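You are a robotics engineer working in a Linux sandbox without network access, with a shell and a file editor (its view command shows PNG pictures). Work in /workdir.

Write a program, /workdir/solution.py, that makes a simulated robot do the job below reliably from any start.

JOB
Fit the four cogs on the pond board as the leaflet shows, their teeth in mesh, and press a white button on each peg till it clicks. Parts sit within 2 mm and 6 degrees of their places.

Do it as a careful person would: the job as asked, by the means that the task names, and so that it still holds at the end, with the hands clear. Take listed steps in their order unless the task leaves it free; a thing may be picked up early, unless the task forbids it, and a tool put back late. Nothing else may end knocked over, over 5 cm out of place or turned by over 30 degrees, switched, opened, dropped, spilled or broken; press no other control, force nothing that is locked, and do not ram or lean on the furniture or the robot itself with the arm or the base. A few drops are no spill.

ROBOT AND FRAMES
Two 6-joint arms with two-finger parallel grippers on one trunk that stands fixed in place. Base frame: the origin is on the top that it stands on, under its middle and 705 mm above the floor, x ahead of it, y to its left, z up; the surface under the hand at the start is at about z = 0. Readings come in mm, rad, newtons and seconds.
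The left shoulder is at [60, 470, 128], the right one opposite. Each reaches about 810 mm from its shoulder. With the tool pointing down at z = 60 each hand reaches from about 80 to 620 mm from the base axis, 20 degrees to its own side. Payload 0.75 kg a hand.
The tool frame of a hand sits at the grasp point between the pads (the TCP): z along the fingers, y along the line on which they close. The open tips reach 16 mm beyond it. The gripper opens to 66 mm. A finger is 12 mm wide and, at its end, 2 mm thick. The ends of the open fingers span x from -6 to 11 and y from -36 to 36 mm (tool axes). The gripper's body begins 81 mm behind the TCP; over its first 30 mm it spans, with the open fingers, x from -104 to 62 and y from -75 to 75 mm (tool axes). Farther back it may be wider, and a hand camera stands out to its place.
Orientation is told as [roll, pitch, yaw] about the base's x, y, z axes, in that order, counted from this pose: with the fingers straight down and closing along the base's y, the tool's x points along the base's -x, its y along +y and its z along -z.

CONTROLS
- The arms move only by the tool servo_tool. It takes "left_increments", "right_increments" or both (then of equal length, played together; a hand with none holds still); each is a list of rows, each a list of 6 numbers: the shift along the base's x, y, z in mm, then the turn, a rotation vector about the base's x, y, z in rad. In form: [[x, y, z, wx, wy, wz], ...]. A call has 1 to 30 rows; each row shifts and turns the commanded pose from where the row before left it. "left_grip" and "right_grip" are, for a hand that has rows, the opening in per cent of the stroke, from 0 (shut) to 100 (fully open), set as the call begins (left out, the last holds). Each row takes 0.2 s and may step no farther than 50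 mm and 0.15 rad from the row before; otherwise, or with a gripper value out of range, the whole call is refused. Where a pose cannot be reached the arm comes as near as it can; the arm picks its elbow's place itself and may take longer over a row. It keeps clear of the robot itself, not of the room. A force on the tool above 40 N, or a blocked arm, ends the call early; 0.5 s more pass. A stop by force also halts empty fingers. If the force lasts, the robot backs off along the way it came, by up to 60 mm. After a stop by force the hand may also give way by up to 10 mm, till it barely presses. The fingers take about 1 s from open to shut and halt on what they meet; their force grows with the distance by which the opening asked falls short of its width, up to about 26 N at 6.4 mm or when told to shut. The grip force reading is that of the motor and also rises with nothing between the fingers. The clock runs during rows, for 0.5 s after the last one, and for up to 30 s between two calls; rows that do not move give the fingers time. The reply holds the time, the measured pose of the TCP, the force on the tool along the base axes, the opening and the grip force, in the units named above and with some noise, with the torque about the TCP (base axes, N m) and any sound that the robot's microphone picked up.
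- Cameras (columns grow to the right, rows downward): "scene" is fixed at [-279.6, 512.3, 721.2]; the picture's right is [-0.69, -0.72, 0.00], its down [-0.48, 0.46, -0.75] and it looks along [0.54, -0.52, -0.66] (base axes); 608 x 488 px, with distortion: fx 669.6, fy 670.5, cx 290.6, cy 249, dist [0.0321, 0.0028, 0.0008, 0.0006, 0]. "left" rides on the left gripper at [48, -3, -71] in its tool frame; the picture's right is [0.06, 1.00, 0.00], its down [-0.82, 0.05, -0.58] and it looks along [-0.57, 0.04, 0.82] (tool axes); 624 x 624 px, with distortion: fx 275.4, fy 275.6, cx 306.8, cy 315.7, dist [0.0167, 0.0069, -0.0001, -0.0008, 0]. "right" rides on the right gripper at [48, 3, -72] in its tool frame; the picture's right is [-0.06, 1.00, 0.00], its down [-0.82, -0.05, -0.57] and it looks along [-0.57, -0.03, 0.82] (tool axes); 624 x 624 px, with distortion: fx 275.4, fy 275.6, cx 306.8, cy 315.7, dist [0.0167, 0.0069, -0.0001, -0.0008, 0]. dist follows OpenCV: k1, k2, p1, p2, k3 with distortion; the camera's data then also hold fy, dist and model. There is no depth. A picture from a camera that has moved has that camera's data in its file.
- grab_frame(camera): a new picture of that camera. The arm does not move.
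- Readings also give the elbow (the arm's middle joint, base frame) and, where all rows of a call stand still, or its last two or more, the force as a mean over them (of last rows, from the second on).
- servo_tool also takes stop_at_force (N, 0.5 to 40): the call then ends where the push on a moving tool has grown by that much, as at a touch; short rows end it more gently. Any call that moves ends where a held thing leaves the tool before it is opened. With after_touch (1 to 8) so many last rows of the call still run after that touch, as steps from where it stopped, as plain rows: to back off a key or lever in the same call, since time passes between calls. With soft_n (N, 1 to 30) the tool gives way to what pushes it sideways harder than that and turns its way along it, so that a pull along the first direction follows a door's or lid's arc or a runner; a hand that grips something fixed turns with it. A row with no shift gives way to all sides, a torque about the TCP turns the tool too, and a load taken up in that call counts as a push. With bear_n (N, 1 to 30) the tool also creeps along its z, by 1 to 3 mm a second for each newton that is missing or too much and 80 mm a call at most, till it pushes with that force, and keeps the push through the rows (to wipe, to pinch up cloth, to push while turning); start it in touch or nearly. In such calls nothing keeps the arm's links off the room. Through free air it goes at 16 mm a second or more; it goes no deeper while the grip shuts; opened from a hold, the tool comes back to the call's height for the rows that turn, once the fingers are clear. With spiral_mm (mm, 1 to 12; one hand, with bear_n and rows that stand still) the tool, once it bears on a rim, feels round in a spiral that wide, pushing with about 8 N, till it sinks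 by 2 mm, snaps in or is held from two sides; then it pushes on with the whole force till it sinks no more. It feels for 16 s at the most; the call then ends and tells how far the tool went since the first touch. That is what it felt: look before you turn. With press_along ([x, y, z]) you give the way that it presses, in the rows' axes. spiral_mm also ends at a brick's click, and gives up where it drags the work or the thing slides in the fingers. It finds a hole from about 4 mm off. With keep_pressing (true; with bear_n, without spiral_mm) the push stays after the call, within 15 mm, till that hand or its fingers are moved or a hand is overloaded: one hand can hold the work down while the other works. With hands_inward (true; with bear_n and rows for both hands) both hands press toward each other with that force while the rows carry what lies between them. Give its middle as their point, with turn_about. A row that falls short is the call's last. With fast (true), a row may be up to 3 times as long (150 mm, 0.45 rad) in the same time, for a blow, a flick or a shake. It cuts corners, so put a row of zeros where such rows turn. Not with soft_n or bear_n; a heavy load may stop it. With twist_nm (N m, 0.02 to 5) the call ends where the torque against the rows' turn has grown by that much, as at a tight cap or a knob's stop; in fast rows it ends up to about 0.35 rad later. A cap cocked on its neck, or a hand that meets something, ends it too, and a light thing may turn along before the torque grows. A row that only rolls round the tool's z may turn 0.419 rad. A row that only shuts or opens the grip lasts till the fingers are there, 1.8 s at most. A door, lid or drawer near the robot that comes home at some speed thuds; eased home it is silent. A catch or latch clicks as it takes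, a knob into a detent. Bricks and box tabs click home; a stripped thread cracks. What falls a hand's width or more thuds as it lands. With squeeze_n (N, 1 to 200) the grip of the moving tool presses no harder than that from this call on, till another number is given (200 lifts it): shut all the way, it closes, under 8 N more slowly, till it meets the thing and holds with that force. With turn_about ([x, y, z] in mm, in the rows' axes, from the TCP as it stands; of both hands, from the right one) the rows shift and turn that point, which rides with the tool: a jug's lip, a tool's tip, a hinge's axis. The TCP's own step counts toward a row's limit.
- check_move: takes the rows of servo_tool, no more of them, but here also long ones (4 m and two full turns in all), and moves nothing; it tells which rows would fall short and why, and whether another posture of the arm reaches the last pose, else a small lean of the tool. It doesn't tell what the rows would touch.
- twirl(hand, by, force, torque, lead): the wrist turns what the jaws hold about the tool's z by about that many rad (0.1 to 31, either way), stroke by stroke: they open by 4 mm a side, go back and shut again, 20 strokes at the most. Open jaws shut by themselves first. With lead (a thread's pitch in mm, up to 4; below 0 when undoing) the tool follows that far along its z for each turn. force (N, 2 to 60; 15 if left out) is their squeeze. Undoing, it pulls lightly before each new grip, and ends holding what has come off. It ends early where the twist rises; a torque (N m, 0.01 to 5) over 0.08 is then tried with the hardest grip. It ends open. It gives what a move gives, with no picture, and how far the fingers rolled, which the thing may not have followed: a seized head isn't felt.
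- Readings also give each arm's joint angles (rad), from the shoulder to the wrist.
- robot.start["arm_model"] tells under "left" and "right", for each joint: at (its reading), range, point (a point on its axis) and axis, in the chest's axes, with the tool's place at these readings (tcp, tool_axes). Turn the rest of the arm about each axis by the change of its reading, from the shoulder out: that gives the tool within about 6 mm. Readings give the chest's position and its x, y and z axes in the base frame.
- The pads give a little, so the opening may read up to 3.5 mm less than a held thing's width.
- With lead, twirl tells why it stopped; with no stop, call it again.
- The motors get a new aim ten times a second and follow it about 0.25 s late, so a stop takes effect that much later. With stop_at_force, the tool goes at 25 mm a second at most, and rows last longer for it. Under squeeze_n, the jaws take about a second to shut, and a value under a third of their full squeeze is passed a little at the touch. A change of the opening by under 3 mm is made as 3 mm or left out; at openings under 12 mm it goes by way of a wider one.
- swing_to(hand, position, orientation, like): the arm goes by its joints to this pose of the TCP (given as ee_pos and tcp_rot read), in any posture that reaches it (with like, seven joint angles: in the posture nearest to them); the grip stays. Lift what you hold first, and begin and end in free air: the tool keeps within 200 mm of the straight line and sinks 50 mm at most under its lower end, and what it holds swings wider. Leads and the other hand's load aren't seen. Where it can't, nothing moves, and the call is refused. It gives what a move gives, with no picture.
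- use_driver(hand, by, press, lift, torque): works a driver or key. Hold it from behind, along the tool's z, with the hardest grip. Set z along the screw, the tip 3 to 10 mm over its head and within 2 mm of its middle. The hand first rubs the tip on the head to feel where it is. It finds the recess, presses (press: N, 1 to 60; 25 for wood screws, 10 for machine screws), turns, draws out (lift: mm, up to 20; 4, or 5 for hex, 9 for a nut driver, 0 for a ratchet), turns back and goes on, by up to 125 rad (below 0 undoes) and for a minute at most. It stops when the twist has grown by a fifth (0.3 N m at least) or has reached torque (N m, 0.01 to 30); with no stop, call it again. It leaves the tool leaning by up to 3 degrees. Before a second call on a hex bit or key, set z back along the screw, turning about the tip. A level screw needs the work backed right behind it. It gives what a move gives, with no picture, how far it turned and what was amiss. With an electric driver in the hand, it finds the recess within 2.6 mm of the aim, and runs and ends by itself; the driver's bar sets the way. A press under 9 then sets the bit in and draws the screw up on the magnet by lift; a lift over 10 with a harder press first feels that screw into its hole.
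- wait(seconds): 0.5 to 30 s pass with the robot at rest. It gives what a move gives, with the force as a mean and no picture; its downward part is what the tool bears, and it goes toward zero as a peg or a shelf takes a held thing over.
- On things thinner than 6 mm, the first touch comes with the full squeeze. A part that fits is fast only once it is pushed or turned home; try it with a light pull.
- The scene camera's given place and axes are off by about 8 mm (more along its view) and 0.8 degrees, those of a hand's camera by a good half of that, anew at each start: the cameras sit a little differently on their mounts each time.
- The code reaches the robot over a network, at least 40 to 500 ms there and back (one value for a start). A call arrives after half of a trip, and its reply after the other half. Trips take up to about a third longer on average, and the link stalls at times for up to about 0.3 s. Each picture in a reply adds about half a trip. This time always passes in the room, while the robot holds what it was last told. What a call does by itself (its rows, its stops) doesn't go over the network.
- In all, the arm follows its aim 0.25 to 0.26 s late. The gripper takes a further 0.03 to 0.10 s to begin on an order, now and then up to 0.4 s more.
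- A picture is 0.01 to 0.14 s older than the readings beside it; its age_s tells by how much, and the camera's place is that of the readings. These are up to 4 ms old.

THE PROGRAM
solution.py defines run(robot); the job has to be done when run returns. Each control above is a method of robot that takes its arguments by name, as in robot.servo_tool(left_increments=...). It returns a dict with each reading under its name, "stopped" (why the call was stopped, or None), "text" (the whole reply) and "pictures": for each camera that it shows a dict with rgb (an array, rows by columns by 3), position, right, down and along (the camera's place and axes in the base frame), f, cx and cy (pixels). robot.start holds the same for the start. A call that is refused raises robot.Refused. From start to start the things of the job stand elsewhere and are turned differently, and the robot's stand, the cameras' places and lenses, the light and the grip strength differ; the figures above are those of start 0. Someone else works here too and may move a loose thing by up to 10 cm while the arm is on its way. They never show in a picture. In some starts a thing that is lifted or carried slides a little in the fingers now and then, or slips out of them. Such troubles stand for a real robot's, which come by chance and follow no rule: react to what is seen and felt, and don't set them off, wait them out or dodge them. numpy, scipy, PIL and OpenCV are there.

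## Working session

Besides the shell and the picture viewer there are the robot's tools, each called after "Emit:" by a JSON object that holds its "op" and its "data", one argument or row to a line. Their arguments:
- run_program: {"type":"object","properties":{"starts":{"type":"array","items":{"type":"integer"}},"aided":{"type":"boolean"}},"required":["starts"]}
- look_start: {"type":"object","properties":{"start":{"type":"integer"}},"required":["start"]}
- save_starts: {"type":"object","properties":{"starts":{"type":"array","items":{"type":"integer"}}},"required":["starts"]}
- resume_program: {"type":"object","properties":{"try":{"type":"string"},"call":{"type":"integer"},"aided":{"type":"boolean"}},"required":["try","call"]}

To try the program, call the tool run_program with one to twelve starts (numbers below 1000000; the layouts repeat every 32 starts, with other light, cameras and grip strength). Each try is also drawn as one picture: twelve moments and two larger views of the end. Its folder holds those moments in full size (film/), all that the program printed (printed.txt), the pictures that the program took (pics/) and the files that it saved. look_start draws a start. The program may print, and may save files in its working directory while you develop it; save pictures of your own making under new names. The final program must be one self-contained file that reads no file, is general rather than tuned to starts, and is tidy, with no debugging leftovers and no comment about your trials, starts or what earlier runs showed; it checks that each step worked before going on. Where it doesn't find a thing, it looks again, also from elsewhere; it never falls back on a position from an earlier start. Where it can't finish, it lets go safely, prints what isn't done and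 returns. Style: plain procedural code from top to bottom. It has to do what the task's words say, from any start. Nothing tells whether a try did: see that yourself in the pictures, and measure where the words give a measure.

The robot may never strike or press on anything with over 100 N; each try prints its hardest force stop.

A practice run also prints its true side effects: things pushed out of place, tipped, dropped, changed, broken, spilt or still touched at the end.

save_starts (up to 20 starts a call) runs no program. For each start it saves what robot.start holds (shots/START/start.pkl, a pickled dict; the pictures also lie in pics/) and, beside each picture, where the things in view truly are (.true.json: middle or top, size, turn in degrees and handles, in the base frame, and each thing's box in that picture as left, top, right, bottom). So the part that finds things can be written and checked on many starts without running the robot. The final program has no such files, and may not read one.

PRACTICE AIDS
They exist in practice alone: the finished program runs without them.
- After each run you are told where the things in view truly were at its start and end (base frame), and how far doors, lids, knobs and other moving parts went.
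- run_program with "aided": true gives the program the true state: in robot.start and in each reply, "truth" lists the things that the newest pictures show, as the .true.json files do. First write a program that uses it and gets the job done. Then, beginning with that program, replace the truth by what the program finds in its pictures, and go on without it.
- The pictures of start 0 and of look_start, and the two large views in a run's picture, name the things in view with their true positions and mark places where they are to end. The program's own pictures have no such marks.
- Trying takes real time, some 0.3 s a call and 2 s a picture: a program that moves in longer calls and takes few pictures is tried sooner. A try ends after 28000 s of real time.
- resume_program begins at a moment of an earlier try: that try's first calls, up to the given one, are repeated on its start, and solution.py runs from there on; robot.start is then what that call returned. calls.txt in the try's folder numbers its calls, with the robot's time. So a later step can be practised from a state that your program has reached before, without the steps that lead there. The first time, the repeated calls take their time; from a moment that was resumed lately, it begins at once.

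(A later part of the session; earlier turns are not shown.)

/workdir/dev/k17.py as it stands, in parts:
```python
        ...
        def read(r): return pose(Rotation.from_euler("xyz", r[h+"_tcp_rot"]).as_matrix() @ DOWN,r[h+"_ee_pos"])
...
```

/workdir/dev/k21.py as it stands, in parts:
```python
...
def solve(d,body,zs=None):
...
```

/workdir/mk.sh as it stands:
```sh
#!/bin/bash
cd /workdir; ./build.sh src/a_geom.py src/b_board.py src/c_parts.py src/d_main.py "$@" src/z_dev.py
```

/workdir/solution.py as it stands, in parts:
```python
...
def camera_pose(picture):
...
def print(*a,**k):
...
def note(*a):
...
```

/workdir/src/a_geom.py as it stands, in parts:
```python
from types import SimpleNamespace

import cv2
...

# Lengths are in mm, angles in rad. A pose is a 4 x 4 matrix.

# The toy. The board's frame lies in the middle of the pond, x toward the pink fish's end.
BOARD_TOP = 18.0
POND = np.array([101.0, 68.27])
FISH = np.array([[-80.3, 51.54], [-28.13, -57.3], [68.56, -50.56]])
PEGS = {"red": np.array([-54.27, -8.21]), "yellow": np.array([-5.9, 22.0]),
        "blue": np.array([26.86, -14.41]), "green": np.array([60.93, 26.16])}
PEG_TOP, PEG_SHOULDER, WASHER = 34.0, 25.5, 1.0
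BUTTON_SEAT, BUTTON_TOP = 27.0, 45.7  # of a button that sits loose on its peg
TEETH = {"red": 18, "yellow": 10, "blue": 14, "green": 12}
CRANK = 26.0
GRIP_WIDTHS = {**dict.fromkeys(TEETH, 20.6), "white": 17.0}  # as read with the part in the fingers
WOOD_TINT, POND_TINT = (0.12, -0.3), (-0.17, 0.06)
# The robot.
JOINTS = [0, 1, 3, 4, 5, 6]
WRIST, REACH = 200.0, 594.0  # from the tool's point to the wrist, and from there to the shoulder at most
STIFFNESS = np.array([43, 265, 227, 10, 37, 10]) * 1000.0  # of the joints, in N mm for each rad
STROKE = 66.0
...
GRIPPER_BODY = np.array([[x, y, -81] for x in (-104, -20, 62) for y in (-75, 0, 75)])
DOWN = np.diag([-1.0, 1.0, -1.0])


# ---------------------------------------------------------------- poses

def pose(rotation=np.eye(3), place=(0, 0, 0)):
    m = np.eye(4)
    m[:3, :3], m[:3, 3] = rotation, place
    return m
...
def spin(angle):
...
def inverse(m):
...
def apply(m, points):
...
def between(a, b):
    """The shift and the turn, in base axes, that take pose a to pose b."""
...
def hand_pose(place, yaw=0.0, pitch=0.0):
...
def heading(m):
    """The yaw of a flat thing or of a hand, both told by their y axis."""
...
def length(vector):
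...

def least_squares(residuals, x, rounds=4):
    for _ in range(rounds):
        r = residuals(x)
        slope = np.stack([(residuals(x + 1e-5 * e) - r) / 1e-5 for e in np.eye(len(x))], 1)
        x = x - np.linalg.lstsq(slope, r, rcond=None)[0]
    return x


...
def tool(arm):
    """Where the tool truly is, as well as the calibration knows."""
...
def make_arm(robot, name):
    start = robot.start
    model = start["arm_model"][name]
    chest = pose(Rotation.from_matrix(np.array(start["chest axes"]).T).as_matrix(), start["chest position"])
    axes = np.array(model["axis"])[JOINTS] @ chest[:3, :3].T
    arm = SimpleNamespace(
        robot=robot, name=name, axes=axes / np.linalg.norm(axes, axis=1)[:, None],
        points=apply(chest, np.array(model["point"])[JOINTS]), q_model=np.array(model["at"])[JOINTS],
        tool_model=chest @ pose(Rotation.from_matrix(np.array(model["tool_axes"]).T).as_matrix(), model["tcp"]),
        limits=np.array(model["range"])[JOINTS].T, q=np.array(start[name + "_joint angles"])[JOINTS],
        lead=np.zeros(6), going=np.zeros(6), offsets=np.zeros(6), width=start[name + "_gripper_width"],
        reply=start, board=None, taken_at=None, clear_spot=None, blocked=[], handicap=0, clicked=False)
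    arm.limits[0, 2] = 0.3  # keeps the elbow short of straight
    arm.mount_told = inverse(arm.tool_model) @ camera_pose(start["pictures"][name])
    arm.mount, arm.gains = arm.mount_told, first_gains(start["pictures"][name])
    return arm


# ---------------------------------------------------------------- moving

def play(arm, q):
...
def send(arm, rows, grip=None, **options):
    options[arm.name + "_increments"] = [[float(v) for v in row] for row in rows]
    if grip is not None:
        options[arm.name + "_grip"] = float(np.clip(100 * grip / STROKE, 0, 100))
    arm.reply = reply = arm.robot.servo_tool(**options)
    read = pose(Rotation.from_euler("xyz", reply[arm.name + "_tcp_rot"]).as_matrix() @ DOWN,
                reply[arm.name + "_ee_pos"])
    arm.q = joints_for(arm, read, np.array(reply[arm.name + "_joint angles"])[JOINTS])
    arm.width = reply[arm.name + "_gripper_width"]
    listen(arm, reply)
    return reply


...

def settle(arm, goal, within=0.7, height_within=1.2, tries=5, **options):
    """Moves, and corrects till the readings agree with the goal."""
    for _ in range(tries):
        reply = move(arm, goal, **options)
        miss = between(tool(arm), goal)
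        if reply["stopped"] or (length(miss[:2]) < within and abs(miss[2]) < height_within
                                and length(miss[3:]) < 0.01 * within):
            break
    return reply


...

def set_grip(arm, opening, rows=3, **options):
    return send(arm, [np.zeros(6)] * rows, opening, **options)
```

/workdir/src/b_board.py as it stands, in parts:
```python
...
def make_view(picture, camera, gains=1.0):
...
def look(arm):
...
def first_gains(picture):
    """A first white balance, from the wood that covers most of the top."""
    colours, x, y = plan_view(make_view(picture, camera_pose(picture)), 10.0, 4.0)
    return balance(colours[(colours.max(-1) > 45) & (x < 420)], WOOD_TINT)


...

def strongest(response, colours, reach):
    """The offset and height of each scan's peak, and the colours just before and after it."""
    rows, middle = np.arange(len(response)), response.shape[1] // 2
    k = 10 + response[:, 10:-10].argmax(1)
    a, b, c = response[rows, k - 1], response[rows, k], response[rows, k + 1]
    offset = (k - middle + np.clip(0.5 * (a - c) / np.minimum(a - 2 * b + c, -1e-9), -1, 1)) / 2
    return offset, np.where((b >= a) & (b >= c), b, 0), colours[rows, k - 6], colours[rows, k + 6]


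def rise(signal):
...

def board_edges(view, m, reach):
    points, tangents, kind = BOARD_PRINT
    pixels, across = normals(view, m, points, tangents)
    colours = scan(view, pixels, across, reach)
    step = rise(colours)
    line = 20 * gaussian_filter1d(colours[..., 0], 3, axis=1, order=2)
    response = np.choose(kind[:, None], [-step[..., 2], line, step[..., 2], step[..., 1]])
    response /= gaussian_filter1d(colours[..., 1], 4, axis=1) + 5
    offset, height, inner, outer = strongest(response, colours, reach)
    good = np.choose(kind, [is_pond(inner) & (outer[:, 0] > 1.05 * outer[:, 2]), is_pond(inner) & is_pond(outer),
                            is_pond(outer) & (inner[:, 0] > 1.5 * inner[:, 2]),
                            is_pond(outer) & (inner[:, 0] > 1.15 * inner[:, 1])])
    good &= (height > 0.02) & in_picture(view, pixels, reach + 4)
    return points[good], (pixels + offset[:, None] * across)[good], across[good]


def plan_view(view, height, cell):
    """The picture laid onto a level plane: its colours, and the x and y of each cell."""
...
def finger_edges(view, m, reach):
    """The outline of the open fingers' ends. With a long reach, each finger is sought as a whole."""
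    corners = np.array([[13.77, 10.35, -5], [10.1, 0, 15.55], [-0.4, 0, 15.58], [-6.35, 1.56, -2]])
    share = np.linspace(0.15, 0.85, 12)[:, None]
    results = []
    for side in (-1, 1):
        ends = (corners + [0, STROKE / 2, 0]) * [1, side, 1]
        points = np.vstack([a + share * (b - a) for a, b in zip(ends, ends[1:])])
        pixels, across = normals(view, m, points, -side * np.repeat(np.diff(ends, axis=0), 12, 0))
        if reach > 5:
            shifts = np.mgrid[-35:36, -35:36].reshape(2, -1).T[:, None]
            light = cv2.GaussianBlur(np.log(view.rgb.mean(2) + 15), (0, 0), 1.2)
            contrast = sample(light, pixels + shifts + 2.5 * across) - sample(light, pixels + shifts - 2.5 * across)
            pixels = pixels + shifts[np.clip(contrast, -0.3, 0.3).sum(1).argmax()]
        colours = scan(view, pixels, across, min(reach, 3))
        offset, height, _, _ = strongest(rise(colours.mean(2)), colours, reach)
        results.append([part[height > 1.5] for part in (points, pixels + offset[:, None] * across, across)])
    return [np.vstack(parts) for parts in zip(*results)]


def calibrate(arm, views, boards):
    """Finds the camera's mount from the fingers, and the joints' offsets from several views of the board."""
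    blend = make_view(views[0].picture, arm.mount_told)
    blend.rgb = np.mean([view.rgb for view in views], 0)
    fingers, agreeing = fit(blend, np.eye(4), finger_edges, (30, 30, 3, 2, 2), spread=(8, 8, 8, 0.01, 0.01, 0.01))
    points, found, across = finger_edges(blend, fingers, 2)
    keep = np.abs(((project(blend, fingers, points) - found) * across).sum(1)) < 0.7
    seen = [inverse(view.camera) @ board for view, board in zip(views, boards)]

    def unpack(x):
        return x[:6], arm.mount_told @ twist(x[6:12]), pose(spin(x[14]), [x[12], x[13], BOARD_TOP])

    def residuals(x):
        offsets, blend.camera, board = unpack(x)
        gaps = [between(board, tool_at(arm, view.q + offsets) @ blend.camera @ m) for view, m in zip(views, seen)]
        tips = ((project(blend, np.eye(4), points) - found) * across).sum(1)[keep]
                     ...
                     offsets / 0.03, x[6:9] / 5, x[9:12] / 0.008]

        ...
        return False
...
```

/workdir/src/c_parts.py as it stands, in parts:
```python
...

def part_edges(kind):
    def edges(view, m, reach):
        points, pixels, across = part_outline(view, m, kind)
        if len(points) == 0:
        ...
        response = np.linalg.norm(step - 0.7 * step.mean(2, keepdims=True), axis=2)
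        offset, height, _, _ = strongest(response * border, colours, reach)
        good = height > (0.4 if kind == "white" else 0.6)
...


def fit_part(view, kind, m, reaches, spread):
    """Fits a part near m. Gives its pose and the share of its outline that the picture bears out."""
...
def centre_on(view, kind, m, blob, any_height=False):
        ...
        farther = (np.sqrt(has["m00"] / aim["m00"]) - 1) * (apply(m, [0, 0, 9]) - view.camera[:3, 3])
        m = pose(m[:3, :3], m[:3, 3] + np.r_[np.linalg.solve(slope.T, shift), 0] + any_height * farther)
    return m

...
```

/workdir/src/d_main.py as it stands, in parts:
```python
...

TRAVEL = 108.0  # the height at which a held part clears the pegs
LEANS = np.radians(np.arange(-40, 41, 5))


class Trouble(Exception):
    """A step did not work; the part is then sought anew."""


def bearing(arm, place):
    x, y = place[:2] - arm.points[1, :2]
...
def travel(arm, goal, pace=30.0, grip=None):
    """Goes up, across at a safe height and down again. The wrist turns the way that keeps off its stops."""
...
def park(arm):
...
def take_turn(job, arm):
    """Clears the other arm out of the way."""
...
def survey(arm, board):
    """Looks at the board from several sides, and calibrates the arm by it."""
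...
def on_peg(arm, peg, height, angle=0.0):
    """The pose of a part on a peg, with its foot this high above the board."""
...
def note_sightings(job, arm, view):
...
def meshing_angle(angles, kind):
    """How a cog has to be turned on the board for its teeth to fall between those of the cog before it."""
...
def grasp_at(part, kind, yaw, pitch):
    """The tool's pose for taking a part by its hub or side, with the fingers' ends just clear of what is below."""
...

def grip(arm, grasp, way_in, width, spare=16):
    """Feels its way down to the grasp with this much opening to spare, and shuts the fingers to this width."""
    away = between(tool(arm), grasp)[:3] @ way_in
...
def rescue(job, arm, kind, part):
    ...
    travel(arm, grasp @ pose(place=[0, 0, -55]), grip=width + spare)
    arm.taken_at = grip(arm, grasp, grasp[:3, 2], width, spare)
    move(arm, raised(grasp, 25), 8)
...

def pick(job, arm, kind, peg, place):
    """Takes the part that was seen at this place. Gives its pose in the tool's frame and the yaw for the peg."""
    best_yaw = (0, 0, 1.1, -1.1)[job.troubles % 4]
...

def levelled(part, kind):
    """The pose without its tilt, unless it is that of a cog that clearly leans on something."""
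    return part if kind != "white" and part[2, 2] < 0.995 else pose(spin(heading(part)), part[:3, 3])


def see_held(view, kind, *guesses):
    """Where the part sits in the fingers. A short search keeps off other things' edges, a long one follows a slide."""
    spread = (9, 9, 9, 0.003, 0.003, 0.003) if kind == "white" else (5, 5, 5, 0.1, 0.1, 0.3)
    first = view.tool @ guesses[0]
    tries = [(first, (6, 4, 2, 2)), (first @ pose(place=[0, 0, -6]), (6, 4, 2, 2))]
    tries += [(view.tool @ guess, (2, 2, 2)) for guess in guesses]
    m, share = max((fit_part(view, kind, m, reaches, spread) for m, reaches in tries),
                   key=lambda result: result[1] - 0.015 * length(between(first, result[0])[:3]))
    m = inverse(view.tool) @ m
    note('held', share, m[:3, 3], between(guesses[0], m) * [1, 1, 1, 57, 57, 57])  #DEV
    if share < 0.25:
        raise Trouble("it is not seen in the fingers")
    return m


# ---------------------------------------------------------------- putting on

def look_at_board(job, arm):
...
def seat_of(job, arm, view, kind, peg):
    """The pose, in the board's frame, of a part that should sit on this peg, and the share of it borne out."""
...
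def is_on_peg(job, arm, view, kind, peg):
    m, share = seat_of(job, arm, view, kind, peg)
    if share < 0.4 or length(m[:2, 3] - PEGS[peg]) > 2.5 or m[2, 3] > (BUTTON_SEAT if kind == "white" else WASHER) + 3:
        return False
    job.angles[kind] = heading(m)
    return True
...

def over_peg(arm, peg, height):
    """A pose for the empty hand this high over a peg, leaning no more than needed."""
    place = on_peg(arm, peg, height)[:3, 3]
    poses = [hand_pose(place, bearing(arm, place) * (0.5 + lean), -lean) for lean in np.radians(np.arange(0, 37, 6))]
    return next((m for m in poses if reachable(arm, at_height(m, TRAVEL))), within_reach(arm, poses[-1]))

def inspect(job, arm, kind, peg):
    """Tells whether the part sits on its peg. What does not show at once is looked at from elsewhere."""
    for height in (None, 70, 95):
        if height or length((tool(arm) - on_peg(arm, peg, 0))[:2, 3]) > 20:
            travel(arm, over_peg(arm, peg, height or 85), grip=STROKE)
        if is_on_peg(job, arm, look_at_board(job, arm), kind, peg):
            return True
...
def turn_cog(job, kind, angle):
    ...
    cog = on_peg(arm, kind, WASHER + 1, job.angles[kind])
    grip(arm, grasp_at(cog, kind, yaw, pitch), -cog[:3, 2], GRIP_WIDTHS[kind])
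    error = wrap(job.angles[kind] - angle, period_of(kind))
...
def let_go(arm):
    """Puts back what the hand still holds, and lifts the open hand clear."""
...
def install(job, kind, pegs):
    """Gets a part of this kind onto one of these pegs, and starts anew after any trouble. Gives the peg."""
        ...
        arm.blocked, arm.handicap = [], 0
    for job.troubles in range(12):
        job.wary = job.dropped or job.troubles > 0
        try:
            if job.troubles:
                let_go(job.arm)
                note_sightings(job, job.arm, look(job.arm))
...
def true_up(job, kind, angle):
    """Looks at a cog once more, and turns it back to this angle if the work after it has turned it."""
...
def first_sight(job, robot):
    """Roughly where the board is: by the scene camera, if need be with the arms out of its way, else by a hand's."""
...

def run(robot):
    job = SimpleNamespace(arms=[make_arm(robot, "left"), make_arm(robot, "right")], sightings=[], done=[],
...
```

View /workdir/view/a.png

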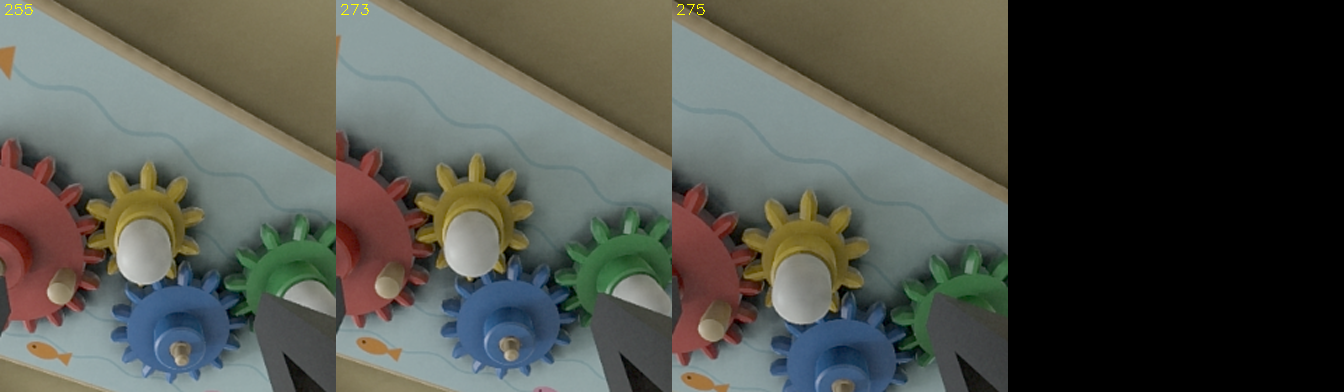

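```bash
cd /workdir && for f in a_geom b_board c_parts d_main; do cp src/$f.py src/old_${f}_021.py; done && python3 - <<'E'
def edit(p,pairs):
    s=open(p).read()
    for a,b in pairs:
        assert s.count(a)==1,(p,a,s.count(a))
        s=s.replace(a,b)
    open(p,'w').write(s)

edit('src/a_geom.py',[
('''from types import SimpleNamespace
''','''"""Fits the four cogs onto the pond board in the leaflet's order, then presses a white button home on each peg.

Each arm is first calibrated by the board's print and by its own fingers, as its hand camera sees them. Every part
is then found, gripped and lowered onto its peg under that camera, by fitting its outline to the pictures.
A step that does not work raises Trouble: the part is then put back or sought anew, and the step is done again.

Lengths are in mm and angles in rad. A pose is a 4 x 4 matrix.
"""
from types import SimpleNamespace
'''),
('''# Lengths are in mm, angles in rad. A pose is a 4 x 4 matrix.

# The toy. The board's frame lies in the middle of the pond, x toward the pink fish's end.
BOARD_TOP = 18.0
POND = np.array([101.0, 68.27])
''','''# The toy. The board's frame lies on its top, in the middle of the pond, with x toward the pink fish's end.
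BOARD_TOP = 18.0
POND = np.array([101.0, 68.27])  # half its length and width
'''),
('''PEGS = {"red": np.array([-54.27, -8.21]), "yellow": np.array([-5.9, 22.0]),
''','''PEGS = {"red": np.array([-54.27, -8.21]), "yellow": np.array([-5.9, 22.0]),  # in the leaflet's order
'''),
('''PEG_TOP, PEG_SHOULDER, WASHER = 34.0, 25.5, 1.0
''','''PEG_TOP, PEG_SHOULDER, WASHER = 34.0, 25.5, 1.0  # heights above the board
'''),
('''CRANK = 26.0
''','''CRANK = 26.0  # from the red cog's axis
'''),
('''JOINTS = [0, 1, 3, 4, 5, 6]
''','''JOINTS = [0, 1, 3, 4, 5, 6]  # those of the readings that move
'''),
('''DOWN = np.diag([-1.0, 1.0, -1.0])
''','''DOWN = np.diag([-1.0, 1.0, -1.0])
TRAVEL = 108.0  # the tool's height at which a held part clears the pegs
LEANS = np.radians(np.arange(-40, 41, 5))


class Trouble(Exception):
    """A step did not work."""
'''),
('''        robot=robot, name=name, axes=axes / np.linalg.norm(axes, axis=1)[:, None],
        points=apply(chest, np.array(model["point"])[JOINTS]), q_model=np.array(model["at"])[JOINTS],
        tool_model=chest @ pose(Rotation.from_matrix(np.array(model["tool_axes"]).T).as_matrix(), model["tcp"]),
        limits=np.array(model["range"])[JOINTS].T, q=np.array(start[name + "_joint angles"])[JOINTS],
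        lead=np.zeros(6), going=np.zeros(6), offsets=np.zeros(6), width=start[name + "_gripper_width"],
        reply=start, board=None, taken_at=None, clear_spot=None, blocked=[], handicap=0, clicked=False)
''','''        robot=robot, name=name, axes=axes / np.linalg.norm(axes, axis=1)[:, None],
        points=apply(chest, np.array(model["point"])[JOINTS]), q_model=np.array(model["at"])[JOINTS],
        tool_model=chest @ pose(Rotation.from_matrix(np.array(model["tool_axes"]).T).as_matrix(), model["tcp"]),
        limits=np.array(model["range"])[JOINTS].T,
        q=np.array(start[name + "_joint angles"])[JOINTS], width=start[name + "_gripper_width"],
        offsets=np.zeros(6),  # the true joint angles less those that are read
        lead=np.zeros(6), going=np.zeros(6),  # how far each joint's aim leads it, and which way it last went
        board=None,  # the board's pose as this arm sees it
        taken_at=None,  # where the part in the fingers was taken
        clear_spot=None,  # a place that a cog has left free
        blocked=[],  # the yaws at which grasps of the present part have failed
        handicap=0,  # grows each time the present part is out of reach
        clicked=False)
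'''),
('''    arm.reply = reply = arm.robot.servo_tool(**options)
''','''    try:
        reply = arm.robot.servo_tool(**options)
    except arm.robot.Refused as refusal:
        raise Trouble(f"a move was refused ({refusal})") from refusal
    arm.reply = reply  #DEV
'''),
('''def set_grip(arm, opening, rows=3, **options):
    return send(arm, [np.zeros(6)] * rows, opening, **options)''','''def set_grip(arm, opening, rows=3):
    return send(arm, [np.zeros(6)] * rows, opening)'''),
('''def settle(arm, goal, within=0.7, height_within=1.2, tries=5, **options):
    """Moves, and corrects till the readings agree with the goal."""
    for _ in range(tries):''','''def settle(arm, goal, within, height_within, **options):
    """Moves, and corrects till the readings agree with the goal."""
    for _ in range(5):'''),
('''def least_squares(residuals, x, rounds=4):
    for _ in range(rounds):''','''def least_squares(residuals, x):
    for _ in range(4):'''),
])
edit('src/b_board.py',[
('''    seen = [inverse(view.camera) @ board for view, board in zip(views, boards)]
''','''    sights = [inverse(view.camera) @ board for view, board in zip(views, boards)]
'''),
("for view, m in zip(views, seen)]","for view, m in zip(views, sights)]"),
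('''def board_edges(view, m, reach):
''','''def board_edges(view, m, reach):
    """Points of the board's print, the pixels within reach at which they show, and the edges' normals there."""
'''),
])
edit('src/c_parts.py',[
('''        m = pose(m[:3, :3], m[:3, 3] + np.r_[np.linalg.solve(slope.T, shift), 0] + any_height * farther)
''','''        along = np.r_[np.linalg.pinv(slope.T) @ shift, 0]
        m = pose(m[:3, :3], m[:3, 3] + along + any_height * farther)
'''),
('''def part_edges(kind):
''','''def part_edges(kind):
    """The edge finder for a part of this kind: it seeks the border of the part's colour across its outline."""
'''),
])
edit('src/d_main.py',[
('''TRAVEL = 108.0  # the height at which a held part clears the pegs
LEANS = np.radians(np.arange(-40, 41, 5))


class Trouble(Exception):
    """A step did not work; the part is then sought anew."""


''',''),
('''    m, share = seat_of(job, arm, view, kind, peg)
    if share < 0.4 or length(m[:2, 3] - PEGS[peg]) > 2.5 or m[2, 3] > (BUTTON_SEAT if kind == "white" else WASHER) + 3:
        return False
''','''    """Whether the picture shows the part down on this peg. If so, its angle is noted."""
    m, share = seat_of(job, arm, view, kind, peg)
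    least = 0.3 if kind in job.buttoned else 0.4  # a button hides some of its cog
    highest = BUTTON_SEAT + 5 if kind == "white" else WASHER + 3
    if share < least or length(m[:2, 3] - PEGS[peg]) > 2.5 or m[2, 3] > highest:
        return False
'''),
('''def over_peg(arm, peg, height):
    """A pose for the empty hand this high over a peg, leaning no more than needed."""
    place = on_peg(arm, peg, height)[:3, 3]
    poses = [hand_pose(place, bearing(arm, place) * (0.5 + lean), -lean) for lean in np.radians(np.arange(0, 37, 6))]
''','''def over_peg(arm, peg, height, yaw):
    """A pose for the empty hand this high over a peg, leaning no more than needed."""
    place = on_peg(arm, peg, height)[:3, 3]
    poses = [hand_pose(place, yaw + bearing(arm, place) * (0.5 + lean), -lean)
             for lean in np.radians(np.arange(0, 37, 6))]
'''),
('''    for height in (None, 70, 95):
        if height or length((tool(arm) - on_peg(arm, peg, 0))[:2, 3]) > 20:
            travel(arm, over_peg(arm, peg, height or 85), grip=STROKE)
''','''    for count, (height, yaw) in enumerate([(85, 0), (70, 0), (95, -0.6), (80, 0.6), (95, 0)]):
        if count or length((tool(arm) - on_peg(arm, peg, 0))[:2, 3]) > 20:
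            travel(arm, over_peg(arm, peg, height, yaw), grip=STROKE)
'''),
('''    for job.troubles in range(12):
        job.wary = job.dropped or job.troubles > 0
        try:
            if job.troubles:
''','''    for troubles in range(12):
        job.troubles, job.wary = troubles, job.dropped or troubles > 0
        try:
            if troubles:
'''),
('''def pick(job, arm, kind, peg, place):
''','''def levelled(part, kind):
    """The pose without its tilt, unless it is that of a cog that clearly leans on something."""
    return part if kind != "white" and part[2, 2] < 0.995 else pose(spin(heading(part)), part[:3, 3])


def see_held(view, kind, *guesses):
    """Where the part sits in the fingers. A short search keeps off other things' edges, a long one follows a slide."""
    spread = (9, 9, 9, 0.003, 0.003, 0.003) if kind == "white" else (5, 5, 5, 0.1, 0.1, 0.3)
    first = view.tool @ guesses[0]
    tries = [(first, (6, 4, 2, 2)), (first @ pose(place=[0, 0, -6]), (6, 4, 2, 2))]
    tries += [(view.tool @ guess, (2, 2, 2)) for guess in guesses]
    m, share = max((fit_part(view, kind, m, reaches, spread) for m, reaches in tries),
                   key=lambda result: result[1] - 0.015 * length(between(first, result[0])[:3]))
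    m = inverse(view.tool) @ m
    note('held', share, m[:3, 3], between(guesses[0], m) * [1, 1, 1, 57, 57, 57])  #DEV
    if share < 0.25:
        raise Trouble("it is not seen in the fingers")
    return m


def PICK(job, arm, kind, peg, place):
'''),
])
s=open('src/d_main.py').read()
i=s.index('def PICK'); j=s.index('def levelled',i); k=s.index('# ---------------------------------------------------------------- putting on')
s=s[:j]+s[k:]; s=s.replace('def PICK','def pick')
i=s.index('def run(robot):')
s=s[:i]+'''def get_bearings(job, robot):
    """Finds the board, calibrates both arms by it, and looks for the loose parts on either side."""
    board = first_sight(job, robot)
    for arm in job.arms[::-1]:
        take_turn(job, arm)
        for view in survey(arm, board):
            note_sightings(job, arm, view)
        board = arm.board
        travel(arm, hand_pose([280, 0.55 * arm.points[1, 1], 180]))
        note_sightings(job, arm, look(arm))
    note([(s.kind, round(float(s.score), 2), s.place.round().tolist()) for s in job.sightings])  #DEV


def clear_hands(job):
    for arm in job.arms:
        try:
            if arm.taken_at is not None or arm.width < STROKE - 5:
                let_go(arm)
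            if abs(tool(arm)[1, 3]) < 330 or tool(arm)[2, 3] < 150:
                park(arm)
        except Trouble as trouble:
            print(f"The {arm.name} hand could not be cleared: {trouble}.")


def run(robot):
    job = SimpleNamespace(
        arms=[make_arm(robot, "left"), make_arm(robot, "right")], arm=None,  # both arms, and the one at work
        sightings=[],  # where loose parts have been seen
        done=[], buttoned=[], trued=[],  # the pegs whose cog is on, whose button is on, and whose cog stands true
        angles={},  # how each cog is turned on the board
        kind=None, peg=None, troubles=0, reached_peg=False,  # the present part and how it has fared
        dropped=False, wary=False)  # whether a part may have fallen, and whether to look for it lying any way
    try:
        get_bearings(job, robot)
        for kind in PEGS:
            job.done.append(install(job, kind, [kind]))
        for _ in PEGS:
            job.buttoned.append(install(job, "white", [peg for peg in PEGS if peg not in job.buttoned]))
        angles = {}
        for kind in PEGS:
            angles[kind] = meshing_angle(angles, kind)
            if true_up(job, kind, angles[kind]):
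                job.trued.append(kind)
    except Trouble as trouble:
        print(f"Stopped: {trouble}.")
    finally:
        clear_hands(job)
    undone = [f"fitting the {kind} cog" for kind in PEGS if kind not in job.done]
    undone += [f"the button on the {peg} cog's peg" for peg in PEGS if peg not in job.buttoned]
    undone += [f"the last check of the {kind} cog's angle" for kind in job.done if kind not in job.trued]
    print(f"Not done: {', '.join(undone)}." if undone else "The four cogs are in mesh and the four buttons have clicked.")
'''
open('src/d_main.py','w').write(s)
E
cat > fin.sh <<'E'
#!/bin/bash
# the final program: the parts without their dev lines
cd /workdir; cat src/a_geom.py src/b_board.py src/c_parts.py src/d_main.py | grep -v '#DEV' > solution.py; python3 -m py_compile solution.py
E
chmod +x fin.sh; ./fin.sh; wc -l solution.py; awk 'length>120{print FILENAME":"NR": "length}' solution.py
python3 - <<'E'
import ast,builtins,collections
src=open('/workdir/solution.py').read(); t=ast.parse(src)
top=[n.name for n in t.body if isinstance(n,(ast.FunctionDef,ast.ClassDef))]+[x.id for n in t.body if isinstance(n,ast.Assign) for tg in n.targets for x in ast.walk(tg) if isinstance(x,ast.Name)]
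loads=collections.Counter(x.id for x in ast.walk(t) if isinstance(x,ast.Name) and isinstance(x.ctx,ast.Load))
print('unused top',[n for n in top if not loads[n]])
imports=[a.asname or a.name for n in t.body if isinstance(n,(ast.Import,ast.ImportFrom)) for a in n.names]
print('unused imports',[n for n in imports if not loads[n]])
for f in t.body:
    if isinstance(f,ast.FunctionDef):
        st={x.id for x in ast.walk(f) if isinstance(x,ast.Name) and isinstance(x.ctx,ast.Store)}|{x.arg for x in ast.walk(f) if isinstance(x,ast.arg)}|{x.name for x in ast.walk(f) if isinstance(x,(ast.FunctionDef,ast.ExceptHandler)) and x is not f and x.name}
        ld={x.id for x in ast.walk(f) if isinstance(x,ast.Name) and isinstance(x.ctx,ast.Load)}
        u=st-ld-{'_'}; und=ld-st-set(top)-set(imports)-set(dir(builtins)); sh=st&set(top)
        if u or und or sh: print(f.name,'unused',u,'undefined',und,'shadows',sh)
at=collections.Counter((x.attr,type(x.ctx).__name__) for x in ast.walk(t) if isinstance(x,ast.Attribute))
kw={k.arg for c in ast.walk(t) if isinstance(c,ast.Call) and getattr(c.func,'id','')=='SimpleNamespace' for k in c.keywords}
print('attrs never read',[a for a in kw|{a for a,c in at if c=='Store'} if not at[a,'Load']])
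E
```

```text
1453 solution.py
solution.py:1453: 122
unused top ['run']
unused imports []
send unused set() undefined set() shadows {'grip'}
move unused set() undefined set() shadows {'grip'}
first_gains unused {'y'} undefined set() shadows set()
strongest unused {'reach'} undefined set() shadows set()
travel unused set() undefined set() shadows {'grip'}
attrs never read []
```

```bash
cd /workdir && python3 - <<'E'
import re
def edit(p,pairs):
    s=open(p).read()
    for a,b,*n in pairs:
        assert s.count(a)==(n[0] if n else 1),(p,a,s.count(a))
        s=s.replace(a,b)
    open(p,'w').write(s)
edit('src/b_board.py',[("def strongest(response, colours, reach):","def strongest(response, colours):"),
("strongest(response, colours, reach)","strongest(response, colours)"),
("strongest(rise(colours.mean(2)), colours, reach)","strongest(rise(colours.mean(2)), colours)"),
("    colours, x, y = plan_view(make_view(picture, camera_pose(picture)), 10.0, 4.0)","    colours, x, _ = plan_view(make_view(picture, camera_pose(picture)), 10.0, 4.0)")])
edit('src/c_parts.py',[("strongest(response * border, colours, reach)","strongest(response * border, colours)")])
edit('src/d_main.py',[("def grip(arm, grasp, way_in, width, spare=16):","def take_hold(arm, grasp, way_in, width, spare=16):"),
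('''"""Feels its way down to the grasp with this much opening to spare, and shuts the fingers to this width."""''',
 '''"""Feels its way to the grasp with this much opening to spare, and shuts on this width. Gives the tool's pose."""'''),
("= grip(arm, grasp","= take_hold(arm, grasp",2),("    grip(arm, grasp_at(cog","    take_hold(arm, grasp_at(cog"),
('''    except Trouble as trouble:
        print(f"Stopped: {trouble}.")
    finally:
        clear_hands(job)
''','''    except Exception as trouble:  # whatever went wrong, the hands still have to let go safely
        print(f"Stopped: {trouble}.")
    clear_hands(job)
'''),
('''    print(f"Not done: {', '.join(undone)}." if undone else "The four cogs are in mesh and the four buttons have clicked.")
''','''    print(f"Not done: {', '.join(undone)}." if undone else "All cogs are in mesh, and all buttons have clicked.")
''')])
E
./fin.sh; awk 'length>120{print FILENAME":"NR": "length}' solution.py; grep -n "grip(" solution.py | grep -v set_grip; sed -n 1,50p solution.py; grep -n -i "trial\|start [0-9]\|debug\|earlier\|TODO\|note(" solution.py
```

```text
"""Fits the four cogs onto the pond board in the leaflet's order, then presses a white button home on each peg.

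Each arm is first calibrated by the board's print and by its own fingers, as its hand camera sees them. Every part
is then found, gripped and lowered onto its peg under that camera, by fitting its outline to the pictures.
A step that does not work raises Trouble: the part is then put back or sought anew, and the step is done again.

Lengths are in mm and angles in rad. A pose is a 4 x 4 matrix.
"""
from types import SimpleNamespace

import cv2
import numpy as np
from scipy.ndimage import gaussian_filter1d
from scipy.spatial.transform import Rotation

# The toy. The board's frame lies on its top, in the middle of the pond, with x toward the pink fish's end.
BOARD_TOP = 18.0
POND = np.array([101.0, 68.27])  # half its length and width
FISH = np.array([[-80.3, 51.54], [-28.13, -57.3], [68.56, -50.56]])
PEGS = {"red": np.array([-54.27, -8.21]), "yellow": np.array([-5.9, 22.0]),  # in the leaflet's order
        "blue": np.array([26.86, -14.41]), "green": np.array([60.93, 26.16])}
PEG_TOP, PEG_SHOULDER, WASHER = 34.0, 25.5, 1.0  # heights above the board
BUTTON_SEAT, BUTTON_TOP = 27.0, 45.7  # of a button that sits loose on its peg
TEETH = {"red": 18, "yellow": 10, "blue": 14, "green": 12}
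CRANK = 26.0  # from the red cog's axis
GRIP_WIDTHS = {**dict.fromkeys(TEETH, 20.6), "white": 17.0}  # as read with the part in the fingers
WOOD_TINT, POND_TINT = (0.12, -0.3), (-0.17, 0.06)

# The robot.
JOINTS = [0, 1, 3, 4, 5, 6]  # those of the readings that move
WRIST, REACH = 200.0, 594.0  # from the tool's point to the wrist, and from there to the shoulder at most
STIFFNESS = np.array([43, 265, 227, 10, 37, 10]) * 1000.0  # of the joints, in N mm for each rad
STROKE = 66.0
FINGER_END = 15.6
FINGER_SHAPE = np.array([[10.1, 0, 15.6], [-0.4, 0, 15.6], [21, 31, -45], [-21, 2, -45]])
GRIPPER_BODY = np.array([[x, y, -81] for x in (-104, -20, 62) for y in (-75, 0, 75)])
DOWN = np.diag([-1.0, 1.0, -1.0])
TRAVEL = 108.0  # the tool's height at which a held part clears the pegs
LEANS = np.radians(np.arange(-40, 41, 5))


class Trouble(Exception):
    """A step did not work."""


# ---------------------------------------------------------------- poses

def pose(rotation=np.eye(3), place=(0, 0, 0)):
    m = np.eye(4)
    m[:3, :3], m[:3, 3] = rotation, place
```

```bash
cd /workdir && cp solution.py final_candidate.py && ./mk.sh src/x_drop.py
```

```text
(no output)
```

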